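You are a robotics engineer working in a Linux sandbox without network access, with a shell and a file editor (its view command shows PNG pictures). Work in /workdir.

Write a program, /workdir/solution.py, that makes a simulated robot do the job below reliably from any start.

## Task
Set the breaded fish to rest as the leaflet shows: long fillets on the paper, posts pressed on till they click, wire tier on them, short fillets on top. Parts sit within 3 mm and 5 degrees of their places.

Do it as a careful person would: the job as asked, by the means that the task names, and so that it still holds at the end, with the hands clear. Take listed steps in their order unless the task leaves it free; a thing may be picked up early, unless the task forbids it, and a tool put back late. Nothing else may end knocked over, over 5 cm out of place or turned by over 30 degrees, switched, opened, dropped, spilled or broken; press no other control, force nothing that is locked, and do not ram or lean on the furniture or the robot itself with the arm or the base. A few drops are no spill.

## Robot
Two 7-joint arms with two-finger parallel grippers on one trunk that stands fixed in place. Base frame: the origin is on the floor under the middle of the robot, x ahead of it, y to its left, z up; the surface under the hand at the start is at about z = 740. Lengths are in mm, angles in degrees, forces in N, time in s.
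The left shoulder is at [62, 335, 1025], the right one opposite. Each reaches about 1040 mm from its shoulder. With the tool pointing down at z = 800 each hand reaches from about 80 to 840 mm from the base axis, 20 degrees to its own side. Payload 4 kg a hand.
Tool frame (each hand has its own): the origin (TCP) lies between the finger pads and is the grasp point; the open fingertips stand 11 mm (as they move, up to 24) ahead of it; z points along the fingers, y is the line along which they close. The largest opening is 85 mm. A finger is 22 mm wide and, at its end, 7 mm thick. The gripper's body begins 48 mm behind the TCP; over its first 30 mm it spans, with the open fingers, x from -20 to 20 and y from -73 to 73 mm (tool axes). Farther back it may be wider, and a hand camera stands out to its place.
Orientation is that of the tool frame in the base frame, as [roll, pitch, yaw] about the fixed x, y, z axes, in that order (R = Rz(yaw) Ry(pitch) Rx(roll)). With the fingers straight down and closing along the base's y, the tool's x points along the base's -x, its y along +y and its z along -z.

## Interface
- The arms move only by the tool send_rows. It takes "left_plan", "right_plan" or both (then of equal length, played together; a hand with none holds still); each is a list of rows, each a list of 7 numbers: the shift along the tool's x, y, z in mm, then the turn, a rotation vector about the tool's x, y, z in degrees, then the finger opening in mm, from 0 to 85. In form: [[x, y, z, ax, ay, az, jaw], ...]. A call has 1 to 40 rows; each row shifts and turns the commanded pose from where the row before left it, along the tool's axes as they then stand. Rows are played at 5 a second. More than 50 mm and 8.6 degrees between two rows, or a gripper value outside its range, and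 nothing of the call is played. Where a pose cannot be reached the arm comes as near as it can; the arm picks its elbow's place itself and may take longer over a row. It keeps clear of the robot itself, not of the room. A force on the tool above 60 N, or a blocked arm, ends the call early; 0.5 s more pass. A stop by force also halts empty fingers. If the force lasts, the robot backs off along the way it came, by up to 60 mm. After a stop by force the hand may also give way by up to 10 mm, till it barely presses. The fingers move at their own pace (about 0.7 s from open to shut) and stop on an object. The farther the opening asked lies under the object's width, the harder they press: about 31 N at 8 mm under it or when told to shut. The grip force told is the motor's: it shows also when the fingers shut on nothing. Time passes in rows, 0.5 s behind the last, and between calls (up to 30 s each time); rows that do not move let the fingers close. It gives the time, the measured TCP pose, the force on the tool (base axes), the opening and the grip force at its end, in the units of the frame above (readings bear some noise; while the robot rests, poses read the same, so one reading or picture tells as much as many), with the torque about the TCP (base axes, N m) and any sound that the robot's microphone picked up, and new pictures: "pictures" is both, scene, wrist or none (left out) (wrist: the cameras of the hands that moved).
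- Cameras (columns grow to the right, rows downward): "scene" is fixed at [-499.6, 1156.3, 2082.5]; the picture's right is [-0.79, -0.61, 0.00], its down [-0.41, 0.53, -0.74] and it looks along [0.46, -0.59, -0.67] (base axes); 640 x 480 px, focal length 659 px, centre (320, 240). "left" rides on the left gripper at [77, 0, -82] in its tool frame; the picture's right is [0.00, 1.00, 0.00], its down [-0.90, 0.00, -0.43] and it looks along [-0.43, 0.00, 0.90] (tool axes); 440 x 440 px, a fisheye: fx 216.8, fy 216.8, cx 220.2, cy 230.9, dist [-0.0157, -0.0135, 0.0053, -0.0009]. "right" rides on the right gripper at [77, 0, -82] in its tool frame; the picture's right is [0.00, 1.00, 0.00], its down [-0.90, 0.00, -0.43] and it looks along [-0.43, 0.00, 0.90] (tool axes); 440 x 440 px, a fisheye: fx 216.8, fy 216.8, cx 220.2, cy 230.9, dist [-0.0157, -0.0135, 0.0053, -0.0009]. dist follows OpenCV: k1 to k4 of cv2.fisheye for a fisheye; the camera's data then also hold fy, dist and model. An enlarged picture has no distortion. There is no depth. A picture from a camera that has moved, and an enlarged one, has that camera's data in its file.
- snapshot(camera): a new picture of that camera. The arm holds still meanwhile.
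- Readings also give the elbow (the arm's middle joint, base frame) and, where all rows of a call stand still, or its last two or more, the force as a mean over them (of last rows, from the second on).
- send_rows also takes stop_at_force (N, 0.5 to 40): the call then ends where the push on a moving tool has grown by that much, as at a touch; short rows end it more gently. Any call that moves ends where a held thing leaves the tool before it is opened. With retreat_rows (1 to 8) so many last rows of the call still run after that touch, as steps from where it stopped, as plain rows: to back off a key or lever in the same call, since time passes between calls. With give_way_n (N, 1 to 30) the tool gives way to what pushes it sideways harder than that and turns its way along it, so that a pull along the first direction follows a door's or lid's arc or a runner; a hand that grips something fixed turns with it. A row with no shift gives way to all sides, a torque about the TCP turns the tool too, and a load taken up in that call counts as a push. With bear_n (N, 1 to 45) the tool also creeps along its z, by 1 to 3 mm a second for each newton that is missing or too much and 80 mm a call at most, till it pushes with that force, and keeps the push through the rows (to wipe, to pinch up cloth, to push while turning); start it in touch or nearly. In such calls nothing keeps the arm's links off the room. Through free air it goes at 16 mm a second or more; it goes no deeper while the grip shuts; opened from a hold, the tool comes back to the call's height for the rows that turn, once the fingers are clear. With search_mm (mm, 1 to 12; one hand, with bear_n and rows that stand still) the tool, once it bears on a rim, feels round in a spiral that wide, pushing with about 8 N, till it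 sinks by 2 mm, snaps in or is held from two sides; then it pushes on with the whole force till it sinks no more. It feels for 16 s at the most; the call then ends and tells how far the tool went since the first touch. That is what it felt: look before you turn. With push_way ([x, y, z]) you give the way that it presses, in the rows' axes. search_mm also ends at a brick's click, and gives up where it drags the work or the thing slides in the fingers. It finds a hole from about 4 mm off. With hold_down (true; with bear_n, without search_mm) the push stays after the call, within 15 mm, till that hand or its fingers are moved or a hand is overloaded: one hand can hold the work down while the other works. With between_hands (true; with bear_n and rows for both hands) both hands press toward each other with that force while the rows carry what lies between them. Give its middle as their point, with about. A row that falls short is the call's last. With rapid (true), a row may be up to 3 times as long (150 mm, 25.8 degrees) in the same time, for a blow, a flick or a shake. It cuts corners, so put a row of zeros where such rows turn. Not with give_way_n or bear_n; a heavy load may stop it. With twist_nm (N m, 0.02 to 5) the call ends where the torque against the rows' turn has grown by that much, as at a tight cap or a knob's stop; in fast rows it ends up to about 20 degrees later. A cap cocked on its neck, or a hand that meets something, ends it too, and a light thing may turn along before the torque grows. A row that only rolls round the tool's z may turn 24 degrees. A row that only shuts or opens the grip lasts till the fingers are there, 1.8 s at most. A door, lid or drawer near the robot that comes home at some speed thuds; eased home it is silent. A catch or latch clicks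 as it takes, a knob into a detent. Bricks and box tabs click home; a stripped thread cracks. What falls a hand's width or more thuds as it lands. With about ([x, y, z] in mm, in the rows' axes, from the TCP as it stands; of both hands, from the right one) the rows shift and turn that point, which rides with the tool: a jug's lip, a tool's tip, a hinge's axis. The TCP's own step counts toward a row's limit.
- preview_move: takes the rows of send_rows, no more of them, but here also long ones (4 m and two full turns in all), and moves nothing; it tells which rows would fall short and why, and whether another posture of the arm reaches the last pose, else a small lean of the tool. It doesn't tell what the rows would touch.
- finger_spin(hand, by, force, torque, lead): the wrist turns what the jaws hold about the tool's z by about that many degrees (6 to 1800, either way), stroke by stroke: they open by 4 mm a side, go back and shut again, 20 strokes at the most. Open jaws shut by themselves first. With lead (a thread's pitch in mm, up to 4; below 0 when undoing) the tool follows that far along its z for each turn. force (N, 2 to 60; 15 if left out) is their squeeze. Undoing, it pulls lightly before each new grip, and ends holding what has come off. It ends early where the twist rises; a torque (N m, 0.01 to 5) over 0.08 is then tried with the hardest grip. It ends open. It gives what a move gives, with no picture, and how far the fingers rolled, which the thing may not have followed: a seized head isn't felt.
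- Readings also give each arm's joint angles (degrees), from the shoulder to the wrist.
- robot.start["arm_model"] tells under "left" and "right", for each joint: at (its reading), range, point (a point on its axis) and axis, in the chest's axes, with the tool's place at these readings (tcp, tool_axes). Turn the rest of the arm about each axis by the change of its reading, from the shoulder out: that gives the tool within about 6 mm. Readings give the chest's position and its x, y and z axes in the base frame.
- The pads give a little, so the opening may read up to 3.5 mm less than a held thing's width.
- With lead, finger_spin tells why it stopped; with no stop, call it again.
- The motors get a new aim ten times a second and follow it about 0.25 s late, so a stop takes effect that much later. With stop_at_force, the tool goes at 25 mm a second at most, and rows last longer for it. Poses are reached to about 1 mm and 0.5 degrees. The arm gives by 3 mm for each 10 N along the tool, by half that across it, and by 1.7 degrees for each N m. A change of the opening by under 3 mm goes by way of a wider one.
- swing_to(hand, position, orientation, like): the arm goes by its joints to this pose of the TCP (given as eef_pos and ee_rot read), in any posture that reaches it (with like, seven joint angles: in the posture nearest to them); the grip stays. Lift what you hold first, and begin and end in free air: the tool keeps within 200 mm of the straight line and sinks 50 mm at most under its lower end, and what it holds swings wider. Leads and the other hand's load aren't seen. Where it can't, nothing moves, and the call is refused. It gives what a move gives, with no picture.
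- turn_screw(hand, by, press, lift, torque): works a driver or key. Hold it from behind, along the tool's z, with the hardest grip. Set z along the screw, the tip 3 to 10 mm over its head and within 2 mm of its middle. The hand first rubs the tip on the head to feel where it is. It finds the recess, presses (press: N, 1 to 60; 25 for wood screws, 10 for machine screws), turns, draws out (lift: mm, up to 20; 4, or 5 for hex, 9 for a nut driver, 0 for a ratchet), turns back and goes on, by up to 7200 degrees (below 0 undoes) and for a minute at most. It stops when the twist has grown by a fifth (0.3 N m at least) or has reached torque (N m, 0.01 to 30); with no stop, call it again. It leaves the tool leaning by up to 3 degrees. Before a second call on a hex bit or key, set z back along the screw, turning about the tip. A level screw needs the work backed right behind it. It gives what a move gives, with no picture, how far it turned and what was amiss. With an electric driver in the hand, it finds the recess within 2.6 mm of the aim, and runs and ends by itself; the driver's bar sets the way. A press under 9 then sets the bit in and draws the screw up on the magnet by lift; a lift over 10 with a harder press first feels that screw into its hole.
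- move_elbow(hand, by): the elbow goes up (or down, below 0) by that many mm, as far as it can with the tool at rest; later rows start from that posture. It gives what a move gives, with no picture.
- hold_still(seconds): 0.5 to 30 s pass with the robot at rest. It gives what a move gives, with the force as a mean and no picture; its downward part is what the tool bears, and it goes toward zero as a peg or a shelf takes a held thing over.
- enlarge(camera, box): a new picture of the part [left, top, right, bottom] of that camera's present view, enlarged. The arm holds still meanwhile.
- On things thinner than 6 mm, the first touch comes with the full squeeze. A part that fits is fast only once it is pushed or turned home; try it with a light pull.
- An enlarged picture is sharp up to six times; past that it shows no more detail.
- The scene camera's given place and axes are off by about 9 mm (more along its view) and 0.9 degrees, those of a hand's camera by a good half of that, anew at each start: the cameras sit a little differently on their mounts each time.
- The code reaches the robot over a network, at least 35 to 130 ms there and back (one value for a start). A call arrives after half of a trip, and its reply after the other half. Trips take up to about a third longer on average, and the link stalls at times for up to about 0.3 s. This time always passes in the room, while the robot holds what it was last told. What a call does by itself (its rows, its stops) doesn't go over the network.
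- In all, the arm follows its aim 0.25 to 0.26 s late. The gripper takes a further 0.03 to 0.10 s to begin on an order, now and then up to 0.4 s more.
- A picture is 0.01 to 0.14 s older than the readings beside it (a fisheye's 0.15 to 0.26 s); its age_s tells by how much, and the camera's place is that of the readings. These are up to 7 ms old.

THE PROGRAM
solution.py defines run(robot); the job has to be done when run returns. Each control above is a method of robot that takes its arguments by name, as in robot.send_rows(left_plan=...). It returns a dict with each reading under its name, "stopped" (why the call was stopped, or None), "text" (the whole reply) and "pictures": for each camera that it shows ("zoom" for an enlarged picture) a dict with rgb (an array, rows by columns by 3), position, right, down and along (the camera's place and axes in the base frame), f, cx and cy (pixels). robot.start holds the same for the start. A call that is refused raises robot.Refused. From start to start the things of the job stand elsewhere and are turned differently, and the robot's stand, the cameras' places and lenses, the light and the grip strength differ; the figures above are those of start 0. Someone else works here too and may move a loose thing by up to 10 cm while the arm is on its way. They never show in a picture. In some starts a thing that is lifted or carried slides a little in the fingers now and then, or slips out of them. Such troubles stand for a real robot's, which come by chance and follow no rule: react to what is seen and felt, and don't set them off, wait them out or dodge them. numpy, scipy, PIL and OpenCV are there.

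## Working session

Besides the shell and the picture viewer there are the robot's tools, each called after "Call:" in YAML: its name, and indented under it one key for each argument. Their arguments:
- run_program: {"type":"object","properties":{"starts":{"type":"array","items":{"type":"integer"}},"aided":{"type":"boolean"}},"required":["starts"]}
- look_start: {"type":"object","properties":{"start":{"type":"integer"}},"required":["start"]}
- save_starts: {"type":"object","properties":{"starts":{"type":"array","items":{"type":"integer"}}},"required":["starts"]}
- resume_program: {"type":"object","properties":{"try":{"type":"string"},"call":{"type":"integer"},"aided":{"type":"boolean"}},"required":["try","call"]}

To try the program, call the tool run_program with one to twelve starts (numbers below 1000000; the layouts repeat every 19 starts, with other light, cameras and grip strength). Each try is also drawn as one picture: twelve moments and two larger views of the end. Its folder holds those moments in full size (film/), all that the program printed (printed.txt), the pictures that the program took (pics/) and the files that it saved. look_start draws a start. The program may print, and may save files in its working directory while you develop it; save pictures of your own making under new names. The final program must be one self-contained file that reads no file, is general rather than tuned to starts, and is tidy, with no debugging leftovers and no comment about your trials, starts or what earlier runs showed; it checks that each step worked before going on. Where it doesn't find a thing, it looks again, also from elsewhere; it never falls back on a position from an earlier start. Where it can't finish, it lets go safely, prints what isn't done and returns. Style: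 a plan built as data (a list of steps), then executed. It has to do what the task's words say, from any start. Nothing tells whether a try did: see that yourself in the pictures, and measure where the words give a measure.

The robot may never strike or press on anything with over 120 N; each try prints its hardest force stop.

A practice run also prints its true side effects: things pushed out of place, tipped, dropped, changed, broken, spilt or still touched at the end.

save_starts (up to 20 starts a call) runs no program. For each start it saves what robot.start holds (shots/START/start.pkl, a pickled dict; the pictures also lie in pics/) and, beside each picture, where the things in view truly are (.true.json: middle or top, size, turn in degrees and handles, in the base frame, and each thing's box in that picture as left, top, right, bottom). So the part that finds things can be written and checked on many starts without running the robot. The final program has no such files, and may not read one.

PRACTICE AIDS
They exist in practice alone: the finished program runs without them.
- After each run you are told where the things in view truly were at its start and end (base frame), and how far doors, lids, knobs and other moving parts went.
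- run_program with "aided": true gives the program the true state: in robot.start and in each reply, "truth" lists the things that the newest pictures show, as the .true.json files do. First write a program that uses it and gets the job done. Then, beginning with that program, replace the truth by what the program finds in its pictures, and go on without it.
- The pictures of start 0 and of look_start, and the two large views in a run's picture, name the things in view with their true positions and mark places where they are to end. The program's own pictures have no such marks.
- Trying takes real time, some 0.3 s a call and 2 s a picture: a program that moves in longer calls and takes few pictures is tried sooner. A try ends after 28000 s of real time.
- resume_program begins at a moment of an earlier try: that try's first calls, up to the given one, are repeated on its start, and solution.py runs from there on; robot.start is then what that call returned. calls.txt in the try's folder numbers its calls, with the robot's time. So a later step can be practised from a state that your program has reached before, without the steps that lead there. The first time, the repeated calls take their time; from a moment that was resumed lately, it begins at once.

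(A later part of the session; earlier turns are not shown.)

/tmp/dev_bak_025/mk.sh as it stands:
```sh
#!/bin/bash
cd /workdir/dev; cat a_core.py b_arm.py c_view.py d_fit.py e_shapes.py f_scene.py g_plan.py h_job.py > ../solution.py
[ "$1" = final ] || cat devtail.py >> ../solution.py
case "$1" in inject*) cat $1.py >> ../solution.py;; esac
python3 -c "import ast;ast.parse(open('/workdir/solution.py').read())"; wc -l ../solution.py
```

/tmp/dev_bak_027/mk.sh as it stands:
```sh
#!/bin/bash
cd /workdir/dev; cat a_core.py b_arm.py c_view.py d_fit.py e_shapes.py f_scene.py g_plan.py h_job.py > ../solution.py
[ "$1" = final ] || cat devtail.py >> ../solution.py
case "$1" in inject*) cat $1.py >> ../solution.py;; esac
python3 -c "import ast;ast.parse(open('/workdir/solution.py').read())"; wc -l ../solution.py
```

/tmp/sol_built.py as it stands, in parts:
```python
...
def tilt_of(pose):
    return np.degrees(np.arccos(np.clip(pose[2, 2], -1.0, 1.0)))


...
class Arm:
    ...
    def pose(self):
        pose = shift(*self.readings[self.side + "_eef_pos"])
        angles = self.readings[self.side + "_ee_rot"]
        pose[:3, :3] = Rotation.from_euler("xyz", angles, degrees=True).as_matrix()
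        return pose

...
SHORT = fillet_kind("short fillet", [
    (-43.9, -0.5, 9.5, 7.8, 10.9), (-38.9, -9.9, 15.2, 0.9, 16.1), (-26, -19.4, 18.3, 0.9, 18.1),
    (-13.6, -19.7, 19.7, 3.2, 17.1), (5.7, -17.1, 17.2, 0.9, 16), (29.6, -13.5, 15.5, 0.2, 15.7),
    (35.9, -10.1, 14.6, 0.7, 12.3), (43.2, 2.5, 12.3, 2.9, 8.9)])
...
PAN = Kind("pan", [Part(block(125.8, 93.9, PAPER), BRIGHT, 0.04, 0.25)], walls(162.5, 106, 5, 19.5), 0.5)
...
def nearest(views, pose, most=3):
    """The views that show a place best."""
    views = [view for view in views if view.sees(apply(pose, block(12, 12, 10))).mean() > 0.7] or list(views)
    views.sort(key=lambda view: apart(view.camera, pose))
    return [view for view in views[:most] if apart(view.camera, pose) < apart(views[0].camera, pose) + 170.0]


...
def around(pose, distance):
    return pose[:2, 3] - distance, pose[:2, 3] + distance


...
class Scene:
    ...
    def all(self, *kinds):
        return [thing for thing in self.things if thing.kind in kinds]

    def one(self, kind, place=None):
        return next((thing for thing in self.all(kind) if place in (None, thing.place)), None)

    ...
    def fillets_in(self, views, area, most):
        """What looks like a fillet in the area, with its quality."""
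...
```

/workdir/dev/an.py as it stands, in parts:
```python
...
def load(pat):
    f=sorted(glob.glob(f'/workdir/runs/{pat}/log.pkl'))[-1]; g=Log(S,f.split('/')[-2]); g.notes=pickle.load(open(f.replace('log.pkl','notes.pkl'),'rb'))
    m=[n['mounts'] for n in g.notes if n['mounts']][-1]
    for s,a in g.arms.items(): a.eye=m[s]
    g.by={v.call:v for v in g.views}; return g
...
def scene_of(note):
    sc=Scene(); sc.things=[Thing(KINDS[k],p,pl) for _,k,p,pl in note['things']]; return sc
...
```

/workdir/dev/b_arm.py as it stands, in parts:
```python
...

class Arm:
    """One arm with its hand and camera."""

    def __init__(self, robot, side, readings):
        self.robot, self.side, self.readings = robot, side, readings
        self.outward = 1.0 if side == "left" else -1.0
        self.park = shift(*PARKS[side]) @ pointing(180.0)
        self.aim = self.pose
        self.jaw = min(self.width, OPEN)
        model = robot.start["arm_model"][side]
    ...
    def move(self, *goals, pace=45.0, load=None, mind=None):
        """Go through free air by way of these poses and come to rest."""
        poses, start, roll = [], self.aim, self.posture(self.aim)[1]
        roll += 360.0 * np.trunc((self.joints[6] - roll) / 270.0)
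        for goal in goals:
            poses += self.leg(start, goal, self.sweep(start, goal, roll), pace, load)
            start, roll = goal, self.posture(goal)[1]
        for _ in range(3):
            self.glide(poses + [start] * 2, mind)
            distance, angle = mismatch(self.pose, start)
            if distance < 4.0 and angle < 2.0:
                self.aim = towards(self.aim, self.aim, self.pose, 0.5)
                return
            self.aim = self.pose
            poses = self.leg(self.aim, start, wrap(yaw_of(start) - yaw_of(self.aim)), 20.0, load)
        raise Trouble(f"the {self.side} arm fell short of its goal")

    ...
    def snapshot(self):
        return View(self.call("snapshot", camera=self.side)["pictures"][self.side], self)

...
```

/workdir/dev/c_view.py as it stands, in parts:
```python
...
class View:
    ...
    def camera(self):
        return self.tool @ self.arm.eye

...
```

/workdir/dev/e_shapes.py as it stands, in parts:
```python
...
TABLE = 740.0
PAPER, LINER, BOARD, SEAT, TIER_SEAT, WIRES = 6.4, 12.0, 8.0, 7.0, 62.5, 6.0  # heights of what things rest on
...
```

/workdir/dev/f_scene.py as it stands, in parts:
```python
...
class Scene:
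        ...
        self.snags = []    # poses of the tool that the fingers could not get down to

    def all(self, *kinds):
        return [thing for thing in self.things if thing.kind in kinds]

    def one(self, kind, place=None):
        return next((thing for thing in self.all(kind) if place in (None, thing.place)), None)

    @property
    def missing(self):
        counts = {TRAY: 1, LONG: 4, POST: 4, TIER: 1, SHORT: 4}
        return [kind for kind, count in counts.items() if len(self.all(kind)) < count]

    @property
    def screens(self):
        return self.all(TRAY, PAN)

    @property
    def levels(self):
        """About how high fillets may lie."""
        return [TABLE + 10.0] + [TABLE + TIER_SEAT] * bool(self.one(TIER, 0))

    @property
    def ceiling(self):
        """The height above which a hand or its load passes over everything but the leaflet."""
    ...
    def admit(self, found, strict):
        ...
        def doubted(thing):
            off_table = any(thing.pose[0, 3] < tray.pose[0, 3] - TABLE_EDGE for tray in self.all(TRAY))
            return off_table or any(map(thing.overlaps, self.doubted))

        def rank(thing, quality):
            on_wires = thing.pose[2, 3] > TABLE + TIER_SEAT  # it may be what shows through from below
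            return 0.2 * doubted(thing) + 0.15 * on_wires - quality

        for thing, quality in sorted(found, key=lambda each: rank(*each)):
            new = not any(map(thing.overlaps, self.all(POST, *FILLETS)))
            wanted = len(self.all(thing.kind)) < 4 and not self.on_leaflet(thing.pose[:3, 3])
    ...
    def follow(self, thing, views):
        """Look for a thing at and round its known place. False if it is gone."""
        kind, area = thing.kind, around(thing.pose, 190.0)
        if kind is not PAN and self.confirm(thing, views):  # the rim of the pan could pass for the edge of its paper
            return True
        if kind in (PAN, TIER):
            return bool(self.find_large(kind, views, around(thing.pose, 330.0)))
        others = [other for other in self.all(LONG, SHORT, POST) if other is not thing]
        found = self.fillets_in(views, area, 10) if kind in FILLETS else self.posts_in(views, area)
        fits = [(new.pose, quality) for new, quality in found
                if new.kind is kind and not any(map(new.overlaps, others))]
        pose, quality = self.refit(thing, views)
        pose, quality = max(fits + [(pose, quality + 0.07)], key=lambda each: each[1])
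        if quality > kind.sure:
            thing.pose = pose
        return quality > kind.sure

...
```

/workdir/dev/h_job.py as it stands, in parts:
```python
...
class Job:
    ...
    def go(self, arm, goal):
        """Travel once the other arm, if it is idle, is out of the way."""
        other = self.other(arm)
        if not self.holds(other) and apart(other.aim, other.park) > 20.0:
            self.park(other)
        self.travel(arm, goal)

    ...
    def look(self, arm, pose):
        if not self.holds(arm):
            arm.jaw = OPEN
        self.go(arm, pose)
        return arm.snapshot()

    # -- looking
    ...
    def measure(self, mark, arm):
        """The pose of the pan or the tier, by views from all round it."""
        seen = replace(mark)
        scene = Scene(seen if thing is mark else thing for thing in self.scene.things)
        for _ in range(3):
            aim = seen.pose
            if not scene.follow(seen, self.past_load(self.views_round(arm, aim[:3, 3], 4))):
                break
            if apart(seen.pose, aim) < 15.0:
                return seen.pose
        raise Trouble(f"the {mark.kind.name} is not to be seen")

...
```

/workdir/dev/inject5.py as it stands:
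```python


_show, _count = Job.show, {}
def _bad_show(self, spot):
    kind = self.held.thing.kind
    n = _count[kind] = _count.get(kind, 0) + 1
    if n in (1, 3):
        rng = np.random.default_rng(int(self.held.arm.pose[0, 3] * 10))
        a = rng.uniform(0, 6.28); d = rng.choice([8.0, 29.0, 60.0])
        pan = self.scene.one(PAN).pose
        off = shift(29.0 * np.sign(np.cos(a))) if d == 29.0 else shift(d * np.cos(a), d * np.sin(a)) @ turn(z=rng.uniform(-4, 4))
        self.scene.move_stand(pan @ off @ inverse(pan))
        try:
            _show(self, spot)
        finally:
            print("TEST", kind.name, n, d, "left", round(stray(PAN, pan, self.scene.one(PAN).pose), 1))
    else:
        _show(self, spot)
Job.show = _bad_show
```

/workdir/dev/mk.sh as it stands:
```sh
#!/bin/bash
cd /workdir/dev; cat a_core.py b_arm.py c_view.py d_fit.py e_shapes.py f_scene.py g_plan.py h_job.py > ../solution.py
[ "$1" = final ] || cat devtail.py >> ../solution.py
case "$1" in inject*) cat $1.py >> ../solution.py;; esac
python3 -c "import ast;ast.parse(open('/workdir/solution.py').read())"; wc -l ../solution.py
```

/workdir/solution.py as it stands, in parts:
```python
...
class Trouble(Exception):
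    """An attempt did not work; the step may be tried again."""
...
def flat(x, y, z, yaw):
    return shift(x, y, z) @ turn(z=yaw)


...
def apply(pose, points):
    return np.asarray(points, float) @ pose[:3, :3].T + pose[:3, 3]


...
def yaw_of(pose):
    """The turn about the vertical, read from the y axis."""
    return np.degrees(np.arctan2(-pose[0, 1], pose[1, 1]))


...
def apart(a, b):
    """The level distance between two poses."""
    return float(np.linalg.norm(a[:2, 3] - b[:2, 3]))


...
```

```bash
cd /workdir/dev; ./mk.sh final; cat > /tmp/v6.py <<'E'
import sys; sys.path.insert(0,'/workdir/dev')
from an import *
for r in ('033_start300','033_start263','033_start262','033_start295','033_start306','033_start298'):
    notes=pickle.load(open(f'/workdir/runs/{r}/notes.pkl','rb'))
    sc=scene_of([n for n in notes if n['things']][-1]); p=sc.one(PAN).pose
    print(r,'pan tilt %.2f z %.1f'%(tilt_of(p),p[2,3]),[(n['name'],n['calls'],n['out'][15:60]) for n in notes if isinstance(n['out'],str) and n['out'].startswith('raised')][:6])
E
python3 /tmp/v6.py
```

```text
1870 ../solution.py
033_start300 pan tilt 1.08 z 740.4 []
033_start263 pan tilt 0.53 z 740.8 []
033_start262 pan tilt 0.42 z 739.4 [('see_load', (495, 495), "short fillet slipped out of the fingers')"), ('lay_fillet', (484, 495), "short fillet slipped out of the fingers')")]
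033_start295 pan tilt 0.40 z 740.3 [('lay_fillet', (437, 470), "'the left arm fell short of its goal')")]
033_start306 pan tilt 0.00 z 740.0 [('watch', (640, 645), "short fillet is not where it was')"), ('approach', (639, 645), "short fillet is not where it was')"), ('drag', (639, 645), "short fillet is not where it was')"), ('lay_fillet', (639, 645), "short fillet is not where it was')")]
033_start298 pan tilt 0.08 z 739.9 [('side_views', (416, 422), "'the right arm fell short of its goal')"), ('seat_tier', (360, 422), "'the right arm fell short of its goal')")]
```

```bash
cd /workdir/dev; python3 show.py 033_start298 notes 355 520 | cut -c1-170; python3 show.py 033_start298 calls 416 423 | cut -c1-260; echo; python3 show.py 033_start295 calls 462 470 | cut -c1-260; echo; python3 show.py 033_start306 notes 560 720 | cut -c1-200
```

```text
356 t736 let_go [3] -> 
356 t736 press_post [3] -> True
360  side_views ['left'] -> 
360  check_stand no truth calls (360, 360) q 0.84 0.90 0.40
360  lay_fillet ['long fillet', 0] -> True
360  lay_fillet ['long fillet', 1] -> True
360  lay_fillet ['long fillet', 2] -> True
360  lay_fillet ['long fillet', 3] -> True
360  check_fillets ['long fillet'] -> True
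360  choose tier at [578. 554. 748.] left jaw 40.0 lean 0 cost -8.3 
366  watch tier moved [-0.2  0.9  0. ] 0.0 no truth q 0.79
368  watch tier moved [0.  0.3 0. ] 0.1 no truth q 0.88 0.82
373 t770 take [] -> True
404  side_views ['right'] -> 
405  see_load tier load [   0.3 -139.1   38.3] no truth q 0.74
409  see_load tier load [   0.9 -138.6   38.6] no truth q 0.72
415 t849 let_go [] -> 
422 t859 side_views ['right'] -> raised Trouble('the right arm fell short of its goal')
422 t859 seat_tier [] -> raised Trouble('the right arm fell short of its goal')
422 t859 recover [] -> 
425  watch tier moved [0.1 0.7 0. ] -0.1 no truth q 0.80
427  watch tier moved [ 0.  -0.4  0. ] 0.0 no truth q 0.87 0.85
432 t880 take [] -> True
454 t919 let_go [] -> 
454 t919 put_back [] -> 
454 t919 uncover [] -> 
454 t919 seat_tier [] -> False
462  side_views ['left'] -> 
462  check_stand no truth calls (462, 462) q 0.84 0.89 0.47
462  lay_fillet ['long fillet', 0] -> True
462  lay_fillet ['long fillet', 1] -> True
462  lay_fillet ['long fillet', 2] -> True
462  lay_fillet ['long fillet', 3] -> True
462  check_fillets ['long fillet'] -> True
462  uncover [] -> 
462  seat_tier [] -> False
462  choose tier at [579. 553. 749.] left jaw 40.0 lean 0 cost -8.3 
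464  watch tier moved [-2.1 -0.2 -0. ] -0.1 no truth q 0.75
466  watch tier moved [ 0.1 -0.1  0. ] -0.1 no truth q 0.88 0.82
471 t946 take [] -> True
498  side_views ['right'] -> 
499  see_load tier load [  -0.4 -139.4   38.3] no truth q 0.74
503  see_load tier load [   0.5 -138.5   38.9] no truth q 0.71
509 t1013 let_go [] -> 
516  side_views ['right'] -> 
516  seat_tier [] -> True
516  choose short fillet at [ 429. -149.  752.] right jaw 58.0 lean 0 cost 0.0 
518  watch short fillet moved [-1.2  0.1  0. ] -0.6 no truth q 0.75 0.17
520  watch short fillet moved [-0.3 -0.3  0. ] 0.3 no truth q 0.83 0.14
416 snapshot left
417 send l 18 {} [308.6, 587.2, 941.4] [-179.8, 0.1, 0.0] F [1.0, 0.0, -0.8] w 34.1
418 send r 3 {} [219.5, 83.6, 989.3] [-179.5, -55.3, 30.8] F [0.2, 0.6, 0.2] w 85.1
419 move r 0 {'hand': 'right', 'by': 300.0} [219.5, 84.0, 989.6] [-179.5, -55.2, 30.8] F [0.3, 0.0, -0.3] w 85.1
420 send r 3 {} [219.8, 84.0, 988.3] [-179.5, -55.2, 30.8] F [0.3, -0.1, 0.4] w 85.1
421 send r 3 {} [219.8, 84.1, 988.4] [-179.5, -55.2, 30.8] F [0.1, 0.0, -0.1] w 85.1
422 send r 3 {} [219.8, 84.1, 988.4] [-179.5, -55.2, 30.8] F [0.1, -0.7, -0.2] w 85.1
423 send r 31 {} [382.2, -469.9, 941.2] [179.8, -0.1, 0.0] F [0.3, -0.1, 0.7] w 85.1

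462 send l 1 {} [679.1, 85.4, 899.7] [-179.9, 9.0, -4.2] F [-0.2, -0.7, -0.3] w 38.0
463 move l 0 {'hand': 'left', 'by': 300.0} [679.2, 85.3, 899.8] [-179.9, 9.0, -4.2] F [-0.6, -0.1, -0.3] w 37.7
464 send l 1 {} [679.2, 85.4, 899.7] [-179.9, 9.0, -4.2] F [0.1, 1.0, -0.8] w 37.7
465 move l 0 {'hand': 'left', 'by': 300.0} [679.2, 85.3, 899.7] [-179.9, 9.0, -4.2] F [-0.8, 0.7, -0.5] w 37.7
466 send l 1 {} [679.2, 85.4, 899.8] [-179.9, 9.0, -4.2] F [0.0, -0.2, -0.4] w 37.7
467 move l 0 {'hand': 'left', 'by': 300.0} [679.2, 85.4, 899.8] [-179.9, 9.0, -4.2] F [0.7, 0.2, -1.0] w 37.7
468 send l 1 {} [679.2, 85.3, 899.8] [-179.9, 9.0, -4.2] F [0.1, -0.4, -0.3] w 37.7
469 move l 0 {'hand': 'left', 'by': 300.0} [679.2, 85.3, 899.7] [-179.9, 9.0, -4.2] F [-0.5, -0.8, -1.1] w 37.7
470 send l 2 {} [679.2, 85.4, 899.7] [-179.9, 9.0, -4.2] F [0.1, -0.5, -0.7] w 37.7

561  see_load short fillet load [-1.3  0.6 23.8] no truth q 0.64 0.80
561  check_stand no truth calls (561, 561) q 0.64 0.80
563  see_load short fillet load [-1.3  0.5 23.8] no truth q 0.87
569 t1088 let_go [0] -> 
571  watch short fillet moved [-0.2 -0.2  0. ] 0.0 no truth q 0.89 0.37
571  lay_fillet ['short fillet', 0] -> True
571  choose short fillet at [ 422. -401.  752.] right jaw 58.0 lean 0 cost 0.0 
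575  watch short fillet moved [0.4 0.9 0. ] 2.1 no truth q 0.72 0.18
577  watch short fillet moved [-0.6 -0.   0. ] -0.8 no truth q 0.80 0.19
582 t1107 take [] -> True
586  see_load short fillet load [-1.5  0.1 25.9] no truth q 0.81 0.81
598  views_round ['right', 4] -> 
598  check_stand no truth calls (586, 598) q 0.75
602  see_load short fillet load [ 0.   1.5 25.9] no truth q 0.87
608 t1160 let_go [1] -> 
610  watch short fillet moved [ 0.4 -0.9  0. ] 0.1 no truth q 0.90 0.26
610  lay_fillet ['short fillet', 1] -> True
610  choose short fillet at [ 429. -335.  752.] right jaw 58.0 lean 0 cost 0.0 
612  watch short fillet moved [-1.1 -0.9  0. ] 1.4 no truth q 0.71 0.33
614  watch short fillet moved [0.2 0.1 0. ] 0.1 no truth q 0.78 0.16
619 t1178 take [] -> True
621  see_load short fillet load [ 1.8  0.  25. ] no truth q 0.82 0.81
621  check_stand no truth calls (621, 621) q 0.82 0.81
623  see_load short fillet load [ 2.1  0.  25. ] no truth q 0.81
629 t1192 let_go [2] -> 
631  watch short fillet moved [ 0.2 -0.2  0. ] 0.5 no truth q 0.90 0.30
631  lay_fillet ['short fillet', 2] -> True
631  choose short fillet at [ 591. -218.  752.] right jaw 58.0 lean 0 cost 0.0 
633  watch short fillet moved [-0.4  0.2  0. ] -0.0 no truth q 0.70 0.31
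639  side_views ['right'] -> 
639  watch short fillet moved [-154.5  -71.    56.5] 7.6 no truth q 0.12 0.14 0.00
639  take [] -> False
639  lay_fillet ['short fillet', 3] -> False
639  choose short fillet at [518. -64. 808.] right jaw 0.0 lean 0 cost 69.0 NOT FINAL
645  side_views ['right'] -> 
645  watch raised Lost('a short fillet is not where it was') q -0.00 0.05 0.16
645  drag [] -> raised Lost('a short fillet is not where it was')
645  lay_fillet ['short fillet', 3] -> raised Lost('a short fillet is not where it was')
645  recover [] -> 
681  take_stock [('pa', 515, 55), ('le', 753, 0), ('tr', 510, -299), ('lo', 514, 146), ('lo', 516, 85), ('lo', 514, 25), ('lo', 515, -35), ('po', 598, 195), ('po', 432, 195), ('po', 598, -85), ('po', 
681  find_parts [] -> True
681  choose short fillet at [ 533. -210.  752.] right jaw 58.0 lean 0 cost 0.0 
684  watch short fillet moved [-0.1 -0.4  0. ] 1.4 no truth q 0.71 0.29
686  watch short fillet moved [ 0.2 -0.1  0. ] 0.4 no truth q 0.76 0.17
691 t1325 take [] -> True
693  see_load short fillet load [ 1.7 -0.1 24.9] no truth q 0.81 0.81
693  check_stand no truth calls (693, 693) q 0.81 0.81
695  see_load short fillet load [ 2.4 -0.2 24.9] no truth q 0.76
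701 t1338 let_go [3] -> 
703  watch short fillet moved [ 0.1 -0.4  0. ] 0.5 no truth q 0.89 0.52
703  lay_fillet ['short fillet', 3] -> False
703  choose short fillet at [514. -36. 808.] right jaw 52.0 lean 0 cost 2.2 
713  watch short fillet moved [0. 0. 0.] 0.1 no truth q 0.90 0.40
715  watch short fillet moved [-0.2 -0.1  0. ] 0.1 no truth q 0.91 0.28
720 t1362 take [] -> True
```

```bash
cd /workdir/dev; cat > /tmp/v7.py <<'E'
import sys; sys.path.insert(0,'/workdir/dev')
from an import *
g=load('033_start306'); n=[n for n in g.notes if n['name']=='watch' and n['calls'][1]==633][0]; sc=scene_of(n)
vs=[v for v in g.views if 635<v.call<=639]; print([(v.call,v.camera[:3,3].round()) for v in vs])
th=[t for t in sc.all(SHORT) if t.place is None][0]
for t,q in sorted(sc.fillets_in(vs,around(th.pose,190.),10),key=lambda f:-f[1])[:8]: print(t.kind.name,t.pose[:3,3].round(),round(q,2),len(nearest(vs,t.pose)))
del g
g=load('033_start295')
for i in range(444,474):
    n,k,r,_=g.L[i]
    if n!='snapshot': print(i,n[:4],len(k.get('left_plan',[])),r['left_eef_pos'],r['left_ee_rot'],r['left_joint angles'],r['left_elbow'],[l[:150] for l in r['text'].split('\n') if not re.match(r'(left|right)[_ ]|time|chest|truth',l)])
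E
python3 /tmp/v7.py | cut -c1-300
```

```text
[(637, array([ 577., -144., 1021.])), (639, array([ 629., -380., 1047.]))]
short fillet [518. -64. 808.] 0.68 1
short fillet [ 533. -210.  752.] 0.63 2
long fillet [537. -59. 808.] 0.55 1
short fillet [507. -67. 808.] 0.51 1
short fillet [566. -70. 808.] 0.5 1
short fillet [530. -64. 808.] 0.45 1
long fillet [542. -69. 808.] 0.37 1
short fillet [ 539. -125.  740.] 0.29 1
445 send 4 [461.0, -149.2, 806.3] [179.8, 14.1, -98.2] [50.7, 65.4, -12.5, 43.4, 20.5, 83.5, 36.7] [304.6, 37.5, 1202.5] []
446 send 3 [461.1, -148.5, 799.0] [179.8, 14.1, -98.7] [50.7, 65.6, -12.5, 44.1, 20.7, 82.4, 36.9] [305.3, 39.3, 1202.0] []
447 send 9 [461.1, -149.3, 767.1] [179.8, 14.1, -98.7] [50.7, 67.9, -12.2, 45.0, 20.9, 79.3, 36.2] [312.9, 33.2, 1185.9] []
448 send 1 [461.0, -149.4, 767.0] [-179.8, 14.3, -98.6] [51.0, 67.8, -12.0, 45.4, 21.2, 79.0, 35.8] [306.9, 30.7, 1186.6] []
449 send 7 [460.7, -147.9, 791.9] [-179.8, 14.3, -98.6] [50.9, 65.8, -12.1, 45.0, 20.9, 81.3, 36.3] [306.3, 37.0, 1197.8] []
450 send 31 [679.2, 85.5, 900.9] [-179.9, 9.0, -4.2] [20.4, 74.5, 3.3, 2.5, -5.8, 111.6, -16.8] [442.6, 194.5, 1136.8] []
451 move 0 [679.1, 85.4, 900.9] [-179.9, 9.0, -4.2] [20.4, 74.5, 3.3, 2.6, -5.8, 111.5, -16.8] [442.6, 194.5, 1136.8] []
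452 send 2 [679.1, 85.4, 900.9] [-179.9, 9.0, -4.2] [20.4, 74.5, 3.3, 2.6, -5.8, 111.5, -16.8] [442.6, 194.5, 1136.8] []
453 send 1 [679.1, 85.4, 900.9] [-179.9, 9.0, -4.2] [20.4, 74.5, 3.3, 2.6, -5.8, 111.5, -16.8] [442.6, 194.5, 1136.8] []
454 move 0 [679.1, 85.4, 900.9] [-179.9, 9.0, -4.2] [20.4, 74.5, 3.3, 2.6, -5.8, 111.5, -16.8] [442.6, 194.5, 1136.8] []
455 send 1 [679.1, 85.4, 900.9] [-179.9, 9.0, -4.2] [20.4, 74.5, 3.3, 2.6, -5.8, 111.5, -16.8] [442.6, 194.5, 1136.8] []
456 move 0 [679.1, 85.4, 900.9] [-179.9, 9.0, -4.2] [20.4, 74.5, 3.3, 2.6, -5.8, 111.5, -16.8] [442.6, 194.5, 1136.8] []
457 send 1 [679.1, 85.4, 900.9] [-179.9, 9.0, -4.2] [20.4, 74.5, 3.3, 2.6, -5.8, 111.5, -16.8] [442.6, 194.5, 1136.8] []
458 move 0 [679.1, 85.4, 900.9] [-179.9, 9.0, -4.2] [20.4, 74.5, 3.3, 2.6, -5.8, 111.5, -16.8] [442.6, 194.5, 1136.8] []
459 send 1 [679.1, 85.4, 900.9] [-179.9, 9.0, -4.2] [20.4, 74.5, 3.3, 2.6, -5.8, 111.5, -16.8] [442.6, 194.5, 1136.8] []
460 move 0 [679.1, 85.4, 900.9] [-179.9, 9.0, -4.2] [20.4, 74.5, 3.3, 2.6, -5.8, 111.5, -16.8] [442.6, 194.5, 1136.8] []
461 send 2 [679.1, 85.4, 900.9] [-179.9, 9.0, -4.2] [20.4, 74.5, 3.3, 2.6, -5.8, 111.5, -16.8] [442.6, 194.5, 1136.8] []
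462 send 1 [679.1, 85.4, 899.7] [-179.9, 9.0, -4.2] [20.4, 74.3, 3.3, 3.4, -5.8, 111.0, -16.7] [440.4, 194.9, 1139.6] []
463 move 0 [679.2, 85.3, 899.8] [-179.9, 9.0, -4.2] [20.4, 74.3, 3.3, 3.4, -5.8, 111.0, -16.7] [440.4, 194.9, 1139.6] []
464 send 1 [679.2, 85.4, 899.7] [-179.9, 9.0, -4.2] [20.4, 74.3, 3.3, 3.4, -5.8, 111.0, -16.7] [440.4, 194.9, 1139.6] []
465 move 0 [679.2, 85.3, 899.7] [-179.9, 9.0, -4.2] [20.4, 74.3, 3.3, 3.4, -5.8, 111.0, -16.7] [440.4, 194.9, 1139.6] []
466 send 1 [679.2, 85.4, 899.8] [-179.9, 9.0, -4.2] [20.4, 74.3, 3.3, 3.4, -5.8, 111.0, -16.7] [440.4, 194.9, 1139.6] []
467 move 0 [679.2, 85.4, 899.8] [-179.9, 9.0, -4.2] [20.4, 74.3, 3.3, 3.4, -5.8, 111.0, -16.7] [440.4, 194.9, 1139.6] []
468 send 1 [679.2, 85.3, 899.8] [-179.9, 9.0, -4.2] [20.4, 74.3, 3.3, 3.4, -5.8, 111.0, -16.7] [440.4, 194.9, 1139.6] []
469 move 0 [679.2, 85.3, 899.7] [-179.9, 9.0, -4.2] [20.4, 74.3, 3.3, 3.4, -5.8, 111.0, -16.7] [440.4, 194.9, 1139.6] []
470 send 2 [679.2, 85.4, 899.7] [-179.9, 9.0, -4.2] [20.4, 74.3, 3.3, 3.4, -5.8, 111.0, -16.7] [440.4, 194.9, 1139.6] []
471 send 1 [679.2, 85.6, 901.5] [180.0, 7.8, -4.2] [20.9, 69.1, 3.8, 14.6, -5.7, 103.8, -16.0] [429.6, 195.6, 1169.8] []
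472 move 0 [679.2, 85.6, 901.0] [180.0, 7.8, -4.2] [20.8, 69.2, 3.8, 14.6, -5.7, 103.8, -16.0] [429.6, 195.6, 1169.8] []
473 send 31 [460.4, -149.0, 792.1] [-179.8, 13.8, -98.6] [51.5, 65.4, -9.8, 45.6, 18.5, 80.3, 37.3] [301.3, 34.4, 1200.3] []
```

```bash
cd /workdir/dev; python3 - <<'E'
def sub(f,old,new):
    s=open(f).read(); assert s.count(old)==1,(f,old,s.count(old)); open(f,'w').write(s.replace(old,new))
sub('h_job.py','''                break
            if apart(seen.pose, aim) < 15.0:
''','''                break
            seen.pose = flat(*seen.pose[:2, 3], aim[2, 3], yaw_of(seen.pose))
            if apart(seen.pose, aim) < 15.0:
''')
sub('b_arm.py','''class Arm:
''','''class OutOfReach(Trouble):
    """The hand came to rest short of its goal."""


class Arm:
''')
sub('b_arm.py','''raise Trouble(f"the {self.side} arm fell short''','''raise OutOfReach(f"the {self.side} arm fell short''')
sub('h_job.py','''        self.go(arm, pose)
        return arm.snapshot()
''','''        with suppress(OutOfReach):
            self.go(arm, pose)
        return arm.snapshot()
''')
sub('f_scene.py','''        fits = [(new.pose, quality) for new, quality in found
''','''        fits = [(new.pose, quality - 0.15 * (new.on_wires != thing.on_wires)) for new, quality in found
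''')
sub('f_scene.py','''        def rank(thing, quality):
            on_wires = thing.pose[2, 3] > TABLE + TIER_SEAT  # it may be what shows through from below
            return 0.2 * doubted(thing) + 0.15 * on_wires - quality

        for thing, quality in sorted(found, key=lambda each: rank(*each)):
''','''        def rank(thing, quality):
            return 0.2 * doubted(thing) + 0.15 * thing.on_wires - quality

        for thing, quality in sorted(found, key=lambda each: rank(*each)):
''')
sub('e_shapes.py','''    @property
    def cloud(self):
        return apply(self.pose, self.kind.cloud)
''','''    @property
    def on_wires(self):
        """Whether it lies on the tier, where what shows through from below can pass for a fillet."""
        return self.pose[2, 3] > TABLE + TIER_SEAT

    @property
    def cloud(self):
        return apply(self.pose, self.kind.cloud)
''')
E
sed -i 's/rng.choice(\[8.0, 29.0, 60.0\])/rng.choice([12.0, 29.0, 60.0, 60.0]) if kind is not SHORT else 60.0/' inject5.py
./mk.sh final;  awk 'length>120' ../solution.py; ./mk.sh inject5
```

```text
1880 ../solution.py
1964 ../solution.py
```

Call:
run_program:
  starts: [300,262,263,295]

```text
start 300: the program ran to its end; ended at 1307 s after 671 calls; force stops 0; side effects: none; picture: runs/034_start300/film.png
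truly, at the start (base frame, mm): lined resting pan middle [594.0, 155.0, 750.0], turned -88.0 degrees; upper wire tier middle [621.0, 577.0, 769.0], turned 153.0 degrees; long breaded fillet middle [626.0, -98.0, 762.0], turned -87.0 degrees; long breaded fillet middle [641.0, -166.0, 762.0], turned -83.0 degrees; long breaded fillet middle [592.0, -399.0, 750.0], turned 91.0 degrees; long breaded fillet middle [638.0, -299.0, 762.0], turned -94.0 degrees; short breaded fillet middle [422.0, -104.0, 762.0], turned 5.0 degrees; short breaded fillet middle [392.0, 44.0, 750.0], turned 62.0 degrees; short breaded fillet middle [473.0, -216.0, 762.0], turned -61.0 degrees; short breaded fillet middle [449.0, -392.0, 750.0], turned 127.0 degrees; rack post middle [368.0, 417.0, 776.0], turned 121.0 degrees; rack post middle [739.0, 319.0, 776.0], turned 171.0 degrees; rack post middle [407.0, 273.0, 776.0], turned 94.0 degrees; rack post middle [380.0, 346.0, 776.0], turned -42.0 degrees; black dredging tray middle [560.0, -200.0, 756.0], turned -90.0 degrees
truly, at the end (base frame, mm): lined resting pan middle [594.0, 155.0, 750.0], turned -88.0 degrees; upper wire tier middle [593.0, 154.0, 824.0], turned 92.0 degrees; long breaded fillet middle [591.0, 244.0, 757.0], turned -87.0 degrees; long breaded fillet middle [595.0, 125.0, 757.0], turned -88.0 degrees; long breaded fillet middle [598.0, 65.0, 757.0], turned -88.0 degrees; long breaded fillet middle [593.0, 185.0, 757.0], turned -88.0 degrees; short breaded fillet middle [598.0, 65.0, 819.0], turned -88.0 degrees; short breaded fillet middle [591.0, 244.0, 819.0], turned -87.0 degrees; short breaded fillet middle [595.0, 124.0, 819.0], turned -87.0 degrees; short breaded fillet middle [592.0, 185.0, 819.0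], turned -88.0 degrees; rack post middle [517.0, 11.0, 783.0], turned 63.0 degrees; rack post middle [671.0, 298.0, 783.0], turned 173.0 degrees; rack post middle [505.0, 291.0, 783.0], turned 96.0 degrees; rack post middle [683.0, 18.0, 783.0], turned -69.0 degrees; white drying board middle [567.0, 504.0, 750.0], turned -93.0 degrees; black dredging tray middle [560.0, -200.0, 756.0], turned -90.0 degrees
TEST long fillet 1 60.0 left 0.3
TEST long fillet 3 29.0 left 0.6
TEST post 1 60.0 left 0.5
TEST post 3 60.0 left 0.4
TEST short fillet 1 60.0 left 0.8
TEST short fillet 3 60.0 left 0.4
The fish is set to rest.
calls 672 pics 162 t 1307.2 cpu 61

start 262: the program ran to its end; ended at 1305 s after 648 calls; force stops 0; side effects: none; picture: runs/034_start262/film.png
truly, at the start (base frame, mm): lined resting pan middle [594.0, 155.0, 750.0], turned -88.0 degrees; upper wire tier middle [621.0, 577.0, 769.0], turned 153.0 degrees; long breaded fillet middle [626.0, -98.0, 762.0], turned -87.0 degrees; long breaded fillet middle [641.0, -166.0, 762.0], turned -83.0 degrees; long breaded fillet middle [592.0, -399.0, 750.0], turned 91.0 degrees; long breaded fillet middle [638.0, -299.0, 762.0], turned -94.0 degrees; short breaded fillet middle [422.0, -104.0, 762.0], turned 5.0 degrees; short breaded fillet middle [392.0, 44.0, 750.0], turned 62.0 degrees; short breaded fillet middle [473.0, -216.0, 762.0], turned -61.0 degrees; short breaded fillet middle [449.0, -392.0, 750.0], turned 127.0 degrees; rack post middle [368.0, 417.0, 776.0], turned 121.0 degrees; rack post middle [739.0, 319.0, 776.0], turned 171.0 degrees; rack post middle [407.0, 273.0, 776.0], turned 94.0 degrees; rack post middle [380.0, 346.0, 776.0], turned -42.0 degrees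; black dredging tray middle [560.0, -200.0, 756.0], turned -90.0 degrees; white drying board middle [567.0, 504.0, 750.0], turned -93.0 degrees
truly, at the end (base frame, mm): lined resting pan middle [594.0, 155.0, 750.0], turned -88.0 degrees; upper wire tier middle [594.0, 156.0, 824.0], turned 92.0 degrees; long breaded fillet middle [591.0, 246.0, 757.0], turned -87.0 degrees; long breaded fillet middle [595.0, 125.0, 757.0], turned -87.0 degrees; long breaded fillet middle [598.0, 64.0, 757.0], turned -87.0 degrees; long breaded fillet middle [593.0, 185.0, 757.0], turned -87.0 degrees; short breaded fillet middle [598.0, 66.0, 819.0], turned -88.0 degrees; short breaded fillet middle [591.0, 246.0, 819.0], turned -87.0 degrees; short breaded fillet middle [595.0, 124.0, 819.0], turned -88.0 degrees; short breaded fillet middle [593.0, 186.0, 819.0], turned -88.0 degrees; rack post middle [517.0, 11.0, 783.0], turned 87.0 degrees; rack post middle [671.0, 298.0, 783.0], turned 171.0 degrees; rack post middle [505.0, 291.0, 783.0], turned 96.0 degrees; rack post middle [683.0, 18.0, 783.0], turned -22.0 degrees; white drying board middle [567.0, 504.0, 750.0], turned -93.0 degrees; black dredging tray middle [560.0, -200.0, 756.0], turned -90.0 degrees
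TEST long fillet 1 29.0 left 0.5
TEST long fillet 3 60.0 left 1.3
TEST post 1 60.0 left 1.1
TEST post 3 60.0 left 0.2
TEST short fillet 1 60.0 left 0.8
TEST short fillet 3 60.0 left 0.3
The fish is set to rest.
calls 649 pics 158 t 1304.8 cpu 58

start 263: the program ran to its end; ended at 1364 s after 698 calls; force stops 0; side effects: none; picture: runs/034_start263/film.png
truly, at the start (base frame, mm): lined resting pan middle [457.0, 100.0, 750.0], turned -179.0 degrees; upper wire tier middle [543.0, 565.0, 769.0], turned -12.0 degrees; long breaded fillet middle [534.0, -98.0, 762.0], turned -88.0 degrees; long breaded fillet middle [526.0, -166.0, 762.0], turned 87.0 degrees; long breaded fillet middle [533.0, -234.0, 762.0], turned -93.0 degrees; long breaded fillet middle [524.0, -302.0, 762.0], turned 92.0 degrees; short breaded fillet middle [399.0, -72.0, 762.0], turned -94.0 degrees; short breaded fillet middle [372.0, -141.0, 762.0], turned -87.0 degrees; short breaded fillet middle [386.0, -233.0, 762.0], turned -93.0 degrees; short breaded fillet middle [377.0, -301.0, 762.0], turned 92.0 degrees; rack post middle [520.0, 253.0, 776.0], turned -76.0 degrees; rack post middle [551.0, 298.0, 776.0], turned -104.0 degrees; rack post middle [469.0, 252.0, 776.0], turned -157.0 degrees; rack post middle [646.0, 244.0, 776.0], turned -5.0 degrees; resting stand leaflet middle [794.0, 114.0, 873.0], turned -86.0 degrees; black dredging tray middle [467.0, -200.0, 756.0], turned -91.0 degrees
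truly, at the end (base frame, mm): lined resting pan middle [457.0, 100.0, 750.0], turned -179.0 degrees; upper wire tier middle [458.0, 101.0, 824.0], turned 1.0 degrees; long breaded fillet middle [548.0, 102.0, 757.0], turned -178.0 degrees; long breaded fillet middle [368.0, 97.0, 757.0], turned -179.0 degrees; long breaded fillet middle [488.0, 102.0, 757.0], turned -179.0 degrees; long breaded fillet middle [427.0, 99.0, 757.0], turned -180.0 degrees; short breaded fillet middle [367.0, 98.0, 819.0], turned -179.0 degrees; short breaded fillet middle [488.0, 101.0, 819.0], turned -179.0 degrees; short breaded fillet middle [548.0, 103.0, 819.0], turned -178.0 degrees; short breaded fillet middle [428.0, 100.0, 819.0], turned -177.0 degrees; rack post middle [596.0, 186.0, 783.0], turned -75.0 degrees; rack post middle [316.0, 179.0, 783.0], turned -128.0 degrees; rack post middle [319.0, 13.0, 783.0], turned 160.0 degrees; rack post middle [599.0, 20.0, 783.0], turned -9.0 degrees; white drying board middle [454.0, 507.0, 750.0], turned -84.0 degrees; black dredging tray middle [467.0, -200.0, 756.0], turned -91.0 degrees
TEST long fillet 1 60.0 left 0.9
TEST long fillet 3 29.0 left 0.7
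lay long fillet 4 on the paper: the right arm was stopped: stopped in row 13 (right hand): the held thing left the tool; the commanded pose is now the measured one
TEST post 1 29.0 left 0.7
TEST post 3 12.0 left 0.2
TEST short fillet 1 60.0 left 0.3
TEST short fillet 3 60.0 left 60.6
lay short fillet 3 on the tier: the right arm was stopped: stopped in row 2 (right hand): the held thing left the tool; the commanded pose is now the measured one
The fish is set to rest.
calls 699 pics 168 t 1364.4 cpu 74

start 295: the program ran to its end; ended at 1307 s after 657 calls; force stops 0; side effects: none; picture: runs/034_start295/film.png
truly, at the start (base frame, mm): lined resting pan middle [635.0, -1.0, 750.0], turned -94.0 degrees; upper wire tier middle [759.0, 378.0, 769.0], turned 172.0 degrees; long breaded fillet middle [676.0, -248.0, 762.0], turned -87.0 degrees; long breaded fillet middle [668.0, -316.0, 762.0], turned 88.0 degrees; long breaded fillet middle [676.0, -384.0, 762.0], turned -92.0 degrees; long breaded fillet middle [668.0, -452.0, 762.0], turned 93.0 degrees; short breaded fillet middle [462.0, -149.0, 750.0], turned 172.0 degrees; short breaded fillet middle [495.0, -301.0, 762.0], turned -50.0 degrees; short breaded fillet middle [529.0, -384.0, 762.0], turned -92.0 degrees; short breaded fillet middle [565.0, -548.0, 750.0], turned -79.0 degrees; rack post middle [545.0, 313.0, 784.0], turned -142.0 degrees; rack post middle [446.0, 142.0, 776.0], turned 9.0 degrees; rack post middle [809.0, 9.0, 776.0], turned 45.0 degrees; rack post middle [662.0, 214.0, 784.0], turned 161.0 degrees; black dredging tray middle [610.0, -350.0, 756.0], turned -90.0 degrees
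truly, at the end (base frame, mm): lined resting pan middle [636.0, -1.0, 750.0], turned -93.0 degrees; upper wire tier middle [636.0, 0.0, 824.0], turned 86.0 degrees; long breaded fillet middle [629.0, -91.0, 757.0], turned -93.0 degrees; long breaded fillet middle [633.0, -31.0, 757.0], turned -94.0 degrees; long breaded fillet middle [637.0, 31.0, 757.0], turned -93.0 degrees; long breaded fillet middle [641.0, 90.0, 757.0], turned -93.0 degrees; short breaded fillet middle [631.0, -91.0, 819.0], turned -93.0 degrees; short breaded fillet middle [638.0, 28.0, 819.0], turned -94.0 degrees; short breaded fillet middle [634.0, -30.0, 819.0], turned -93.0 degrees; short breaded fillet middle [642.0, 89.0, 819.0], turned -94.0 degrees; rack post middle [544.0, -135.0, 783.0], turned 170.0 degrees; rack post middle [561.0, 144.0, 783.0], turned 6.0 degrees; rack post middle [710.0, -145.0, 783.0], turned 71.0 degrees; rack post middle [727.0, 134.0, 783.0], turned 157.0 degrees; black dredging tray middle [610.0, -350.0, 756.0], turned -90.0 degrees
TEST long fillet 1 29.0 left 0.4
TEST long fillet 3 60.0 left 0.5
TEST post 1 29.0 left 0.1
TEST post 3 29.0 left 0.5
TEST short fillet 1 60.0 left 0.7
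TEST short fillet 3 60.0 left 0.6
The fish is set to rest.
calls 658 pics 147 t 1306.9 cpu 53
```

```bash
cd /workdir/dev; ./mk.sh final; cp ../solution.py solution_035.py; mkdir -p /tmp/dev_bak_035; cp [a-h]_*.py /tmp/dev_bak_035/; grep -c "TEST\|Recorder" ../solution.py; cat t_truth.py; head -2 truth025.txt
```

```text
1880 ../solution.py
0
"""End errors from the true places reported after a run (typed into a table)."""
import sys, numpy as np
def judge(name, text):
    rows=[[float(v) for v in part.split()] for part in text.split(';')]
    pan,tier,longs,shorts,posts=rows[0],rows[1],rows[2:6],rows[6:10],rows[10:14]
    def local(p,yaw):
        a=np.radians(yaw); d=np.array(p[:2])-pan[:2]
        return np.array([d[0]*np.cos(a)+d[1]*np.sin(a),-d[0]*np.sin(a)+d[1]*np.cos(a)])
    wrap=lambda a:(a+180)%360-180
    best=None
    for yaw in pan[2]+np.linspace(-.5,.5,11):   # the pan's turn is told in whole degrees: take it from the posts
        e=sum(np.sum((np.abs(local(p,yaw))-[140,83])**2) for p in posts)
        if best is None or e<best[0]: best=(e,yaw)
    yaw=best[1]
    def layer(fs):
        l=sorted((local(f,yaw).tolist()+[wrap(f[2]-yaw)] for f in fs))
        return max(np.hypot(p[0]-s,p[1]) for p,s in zip(l,(-90,-30,30,90))),max(abs(p[2]) for p in l)
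    t=np.linalg.norm(local(tier,yaw)),abs((tier[2]-yaw+90)%180-90)
    p=max(np.linalg.norm(np.abs(local(p,yaw))-[140,83]) for p in posts)
    print(name,'long %.1f mm %.1f deg'%layer(longs),'| short %.1f mm %.1f deg'%layer(shorts),'| tier %.1f mm %.1f deg'%t,'| posts %.1f mm'%p)
for line in open(sys.argv[1]):
    if line.strip(): judge(*line.split(':'))
260:459 140 -180;459 140 -180;429 141 -179;369 140 -180;489 141 -179;548 141 -179;488 140 -180;429 140 -179;550 141 -179;550 141 -179;318 222;599 57;319 56;598 223
261:563 126 -180;563 127 -179;473 125 -180;593 127 -180;533 126 -179;652 127 -180;652 126 -180;472 126 -180;592 126 -180;533 125 -179;702 210;423 42;703 44;422 208
```

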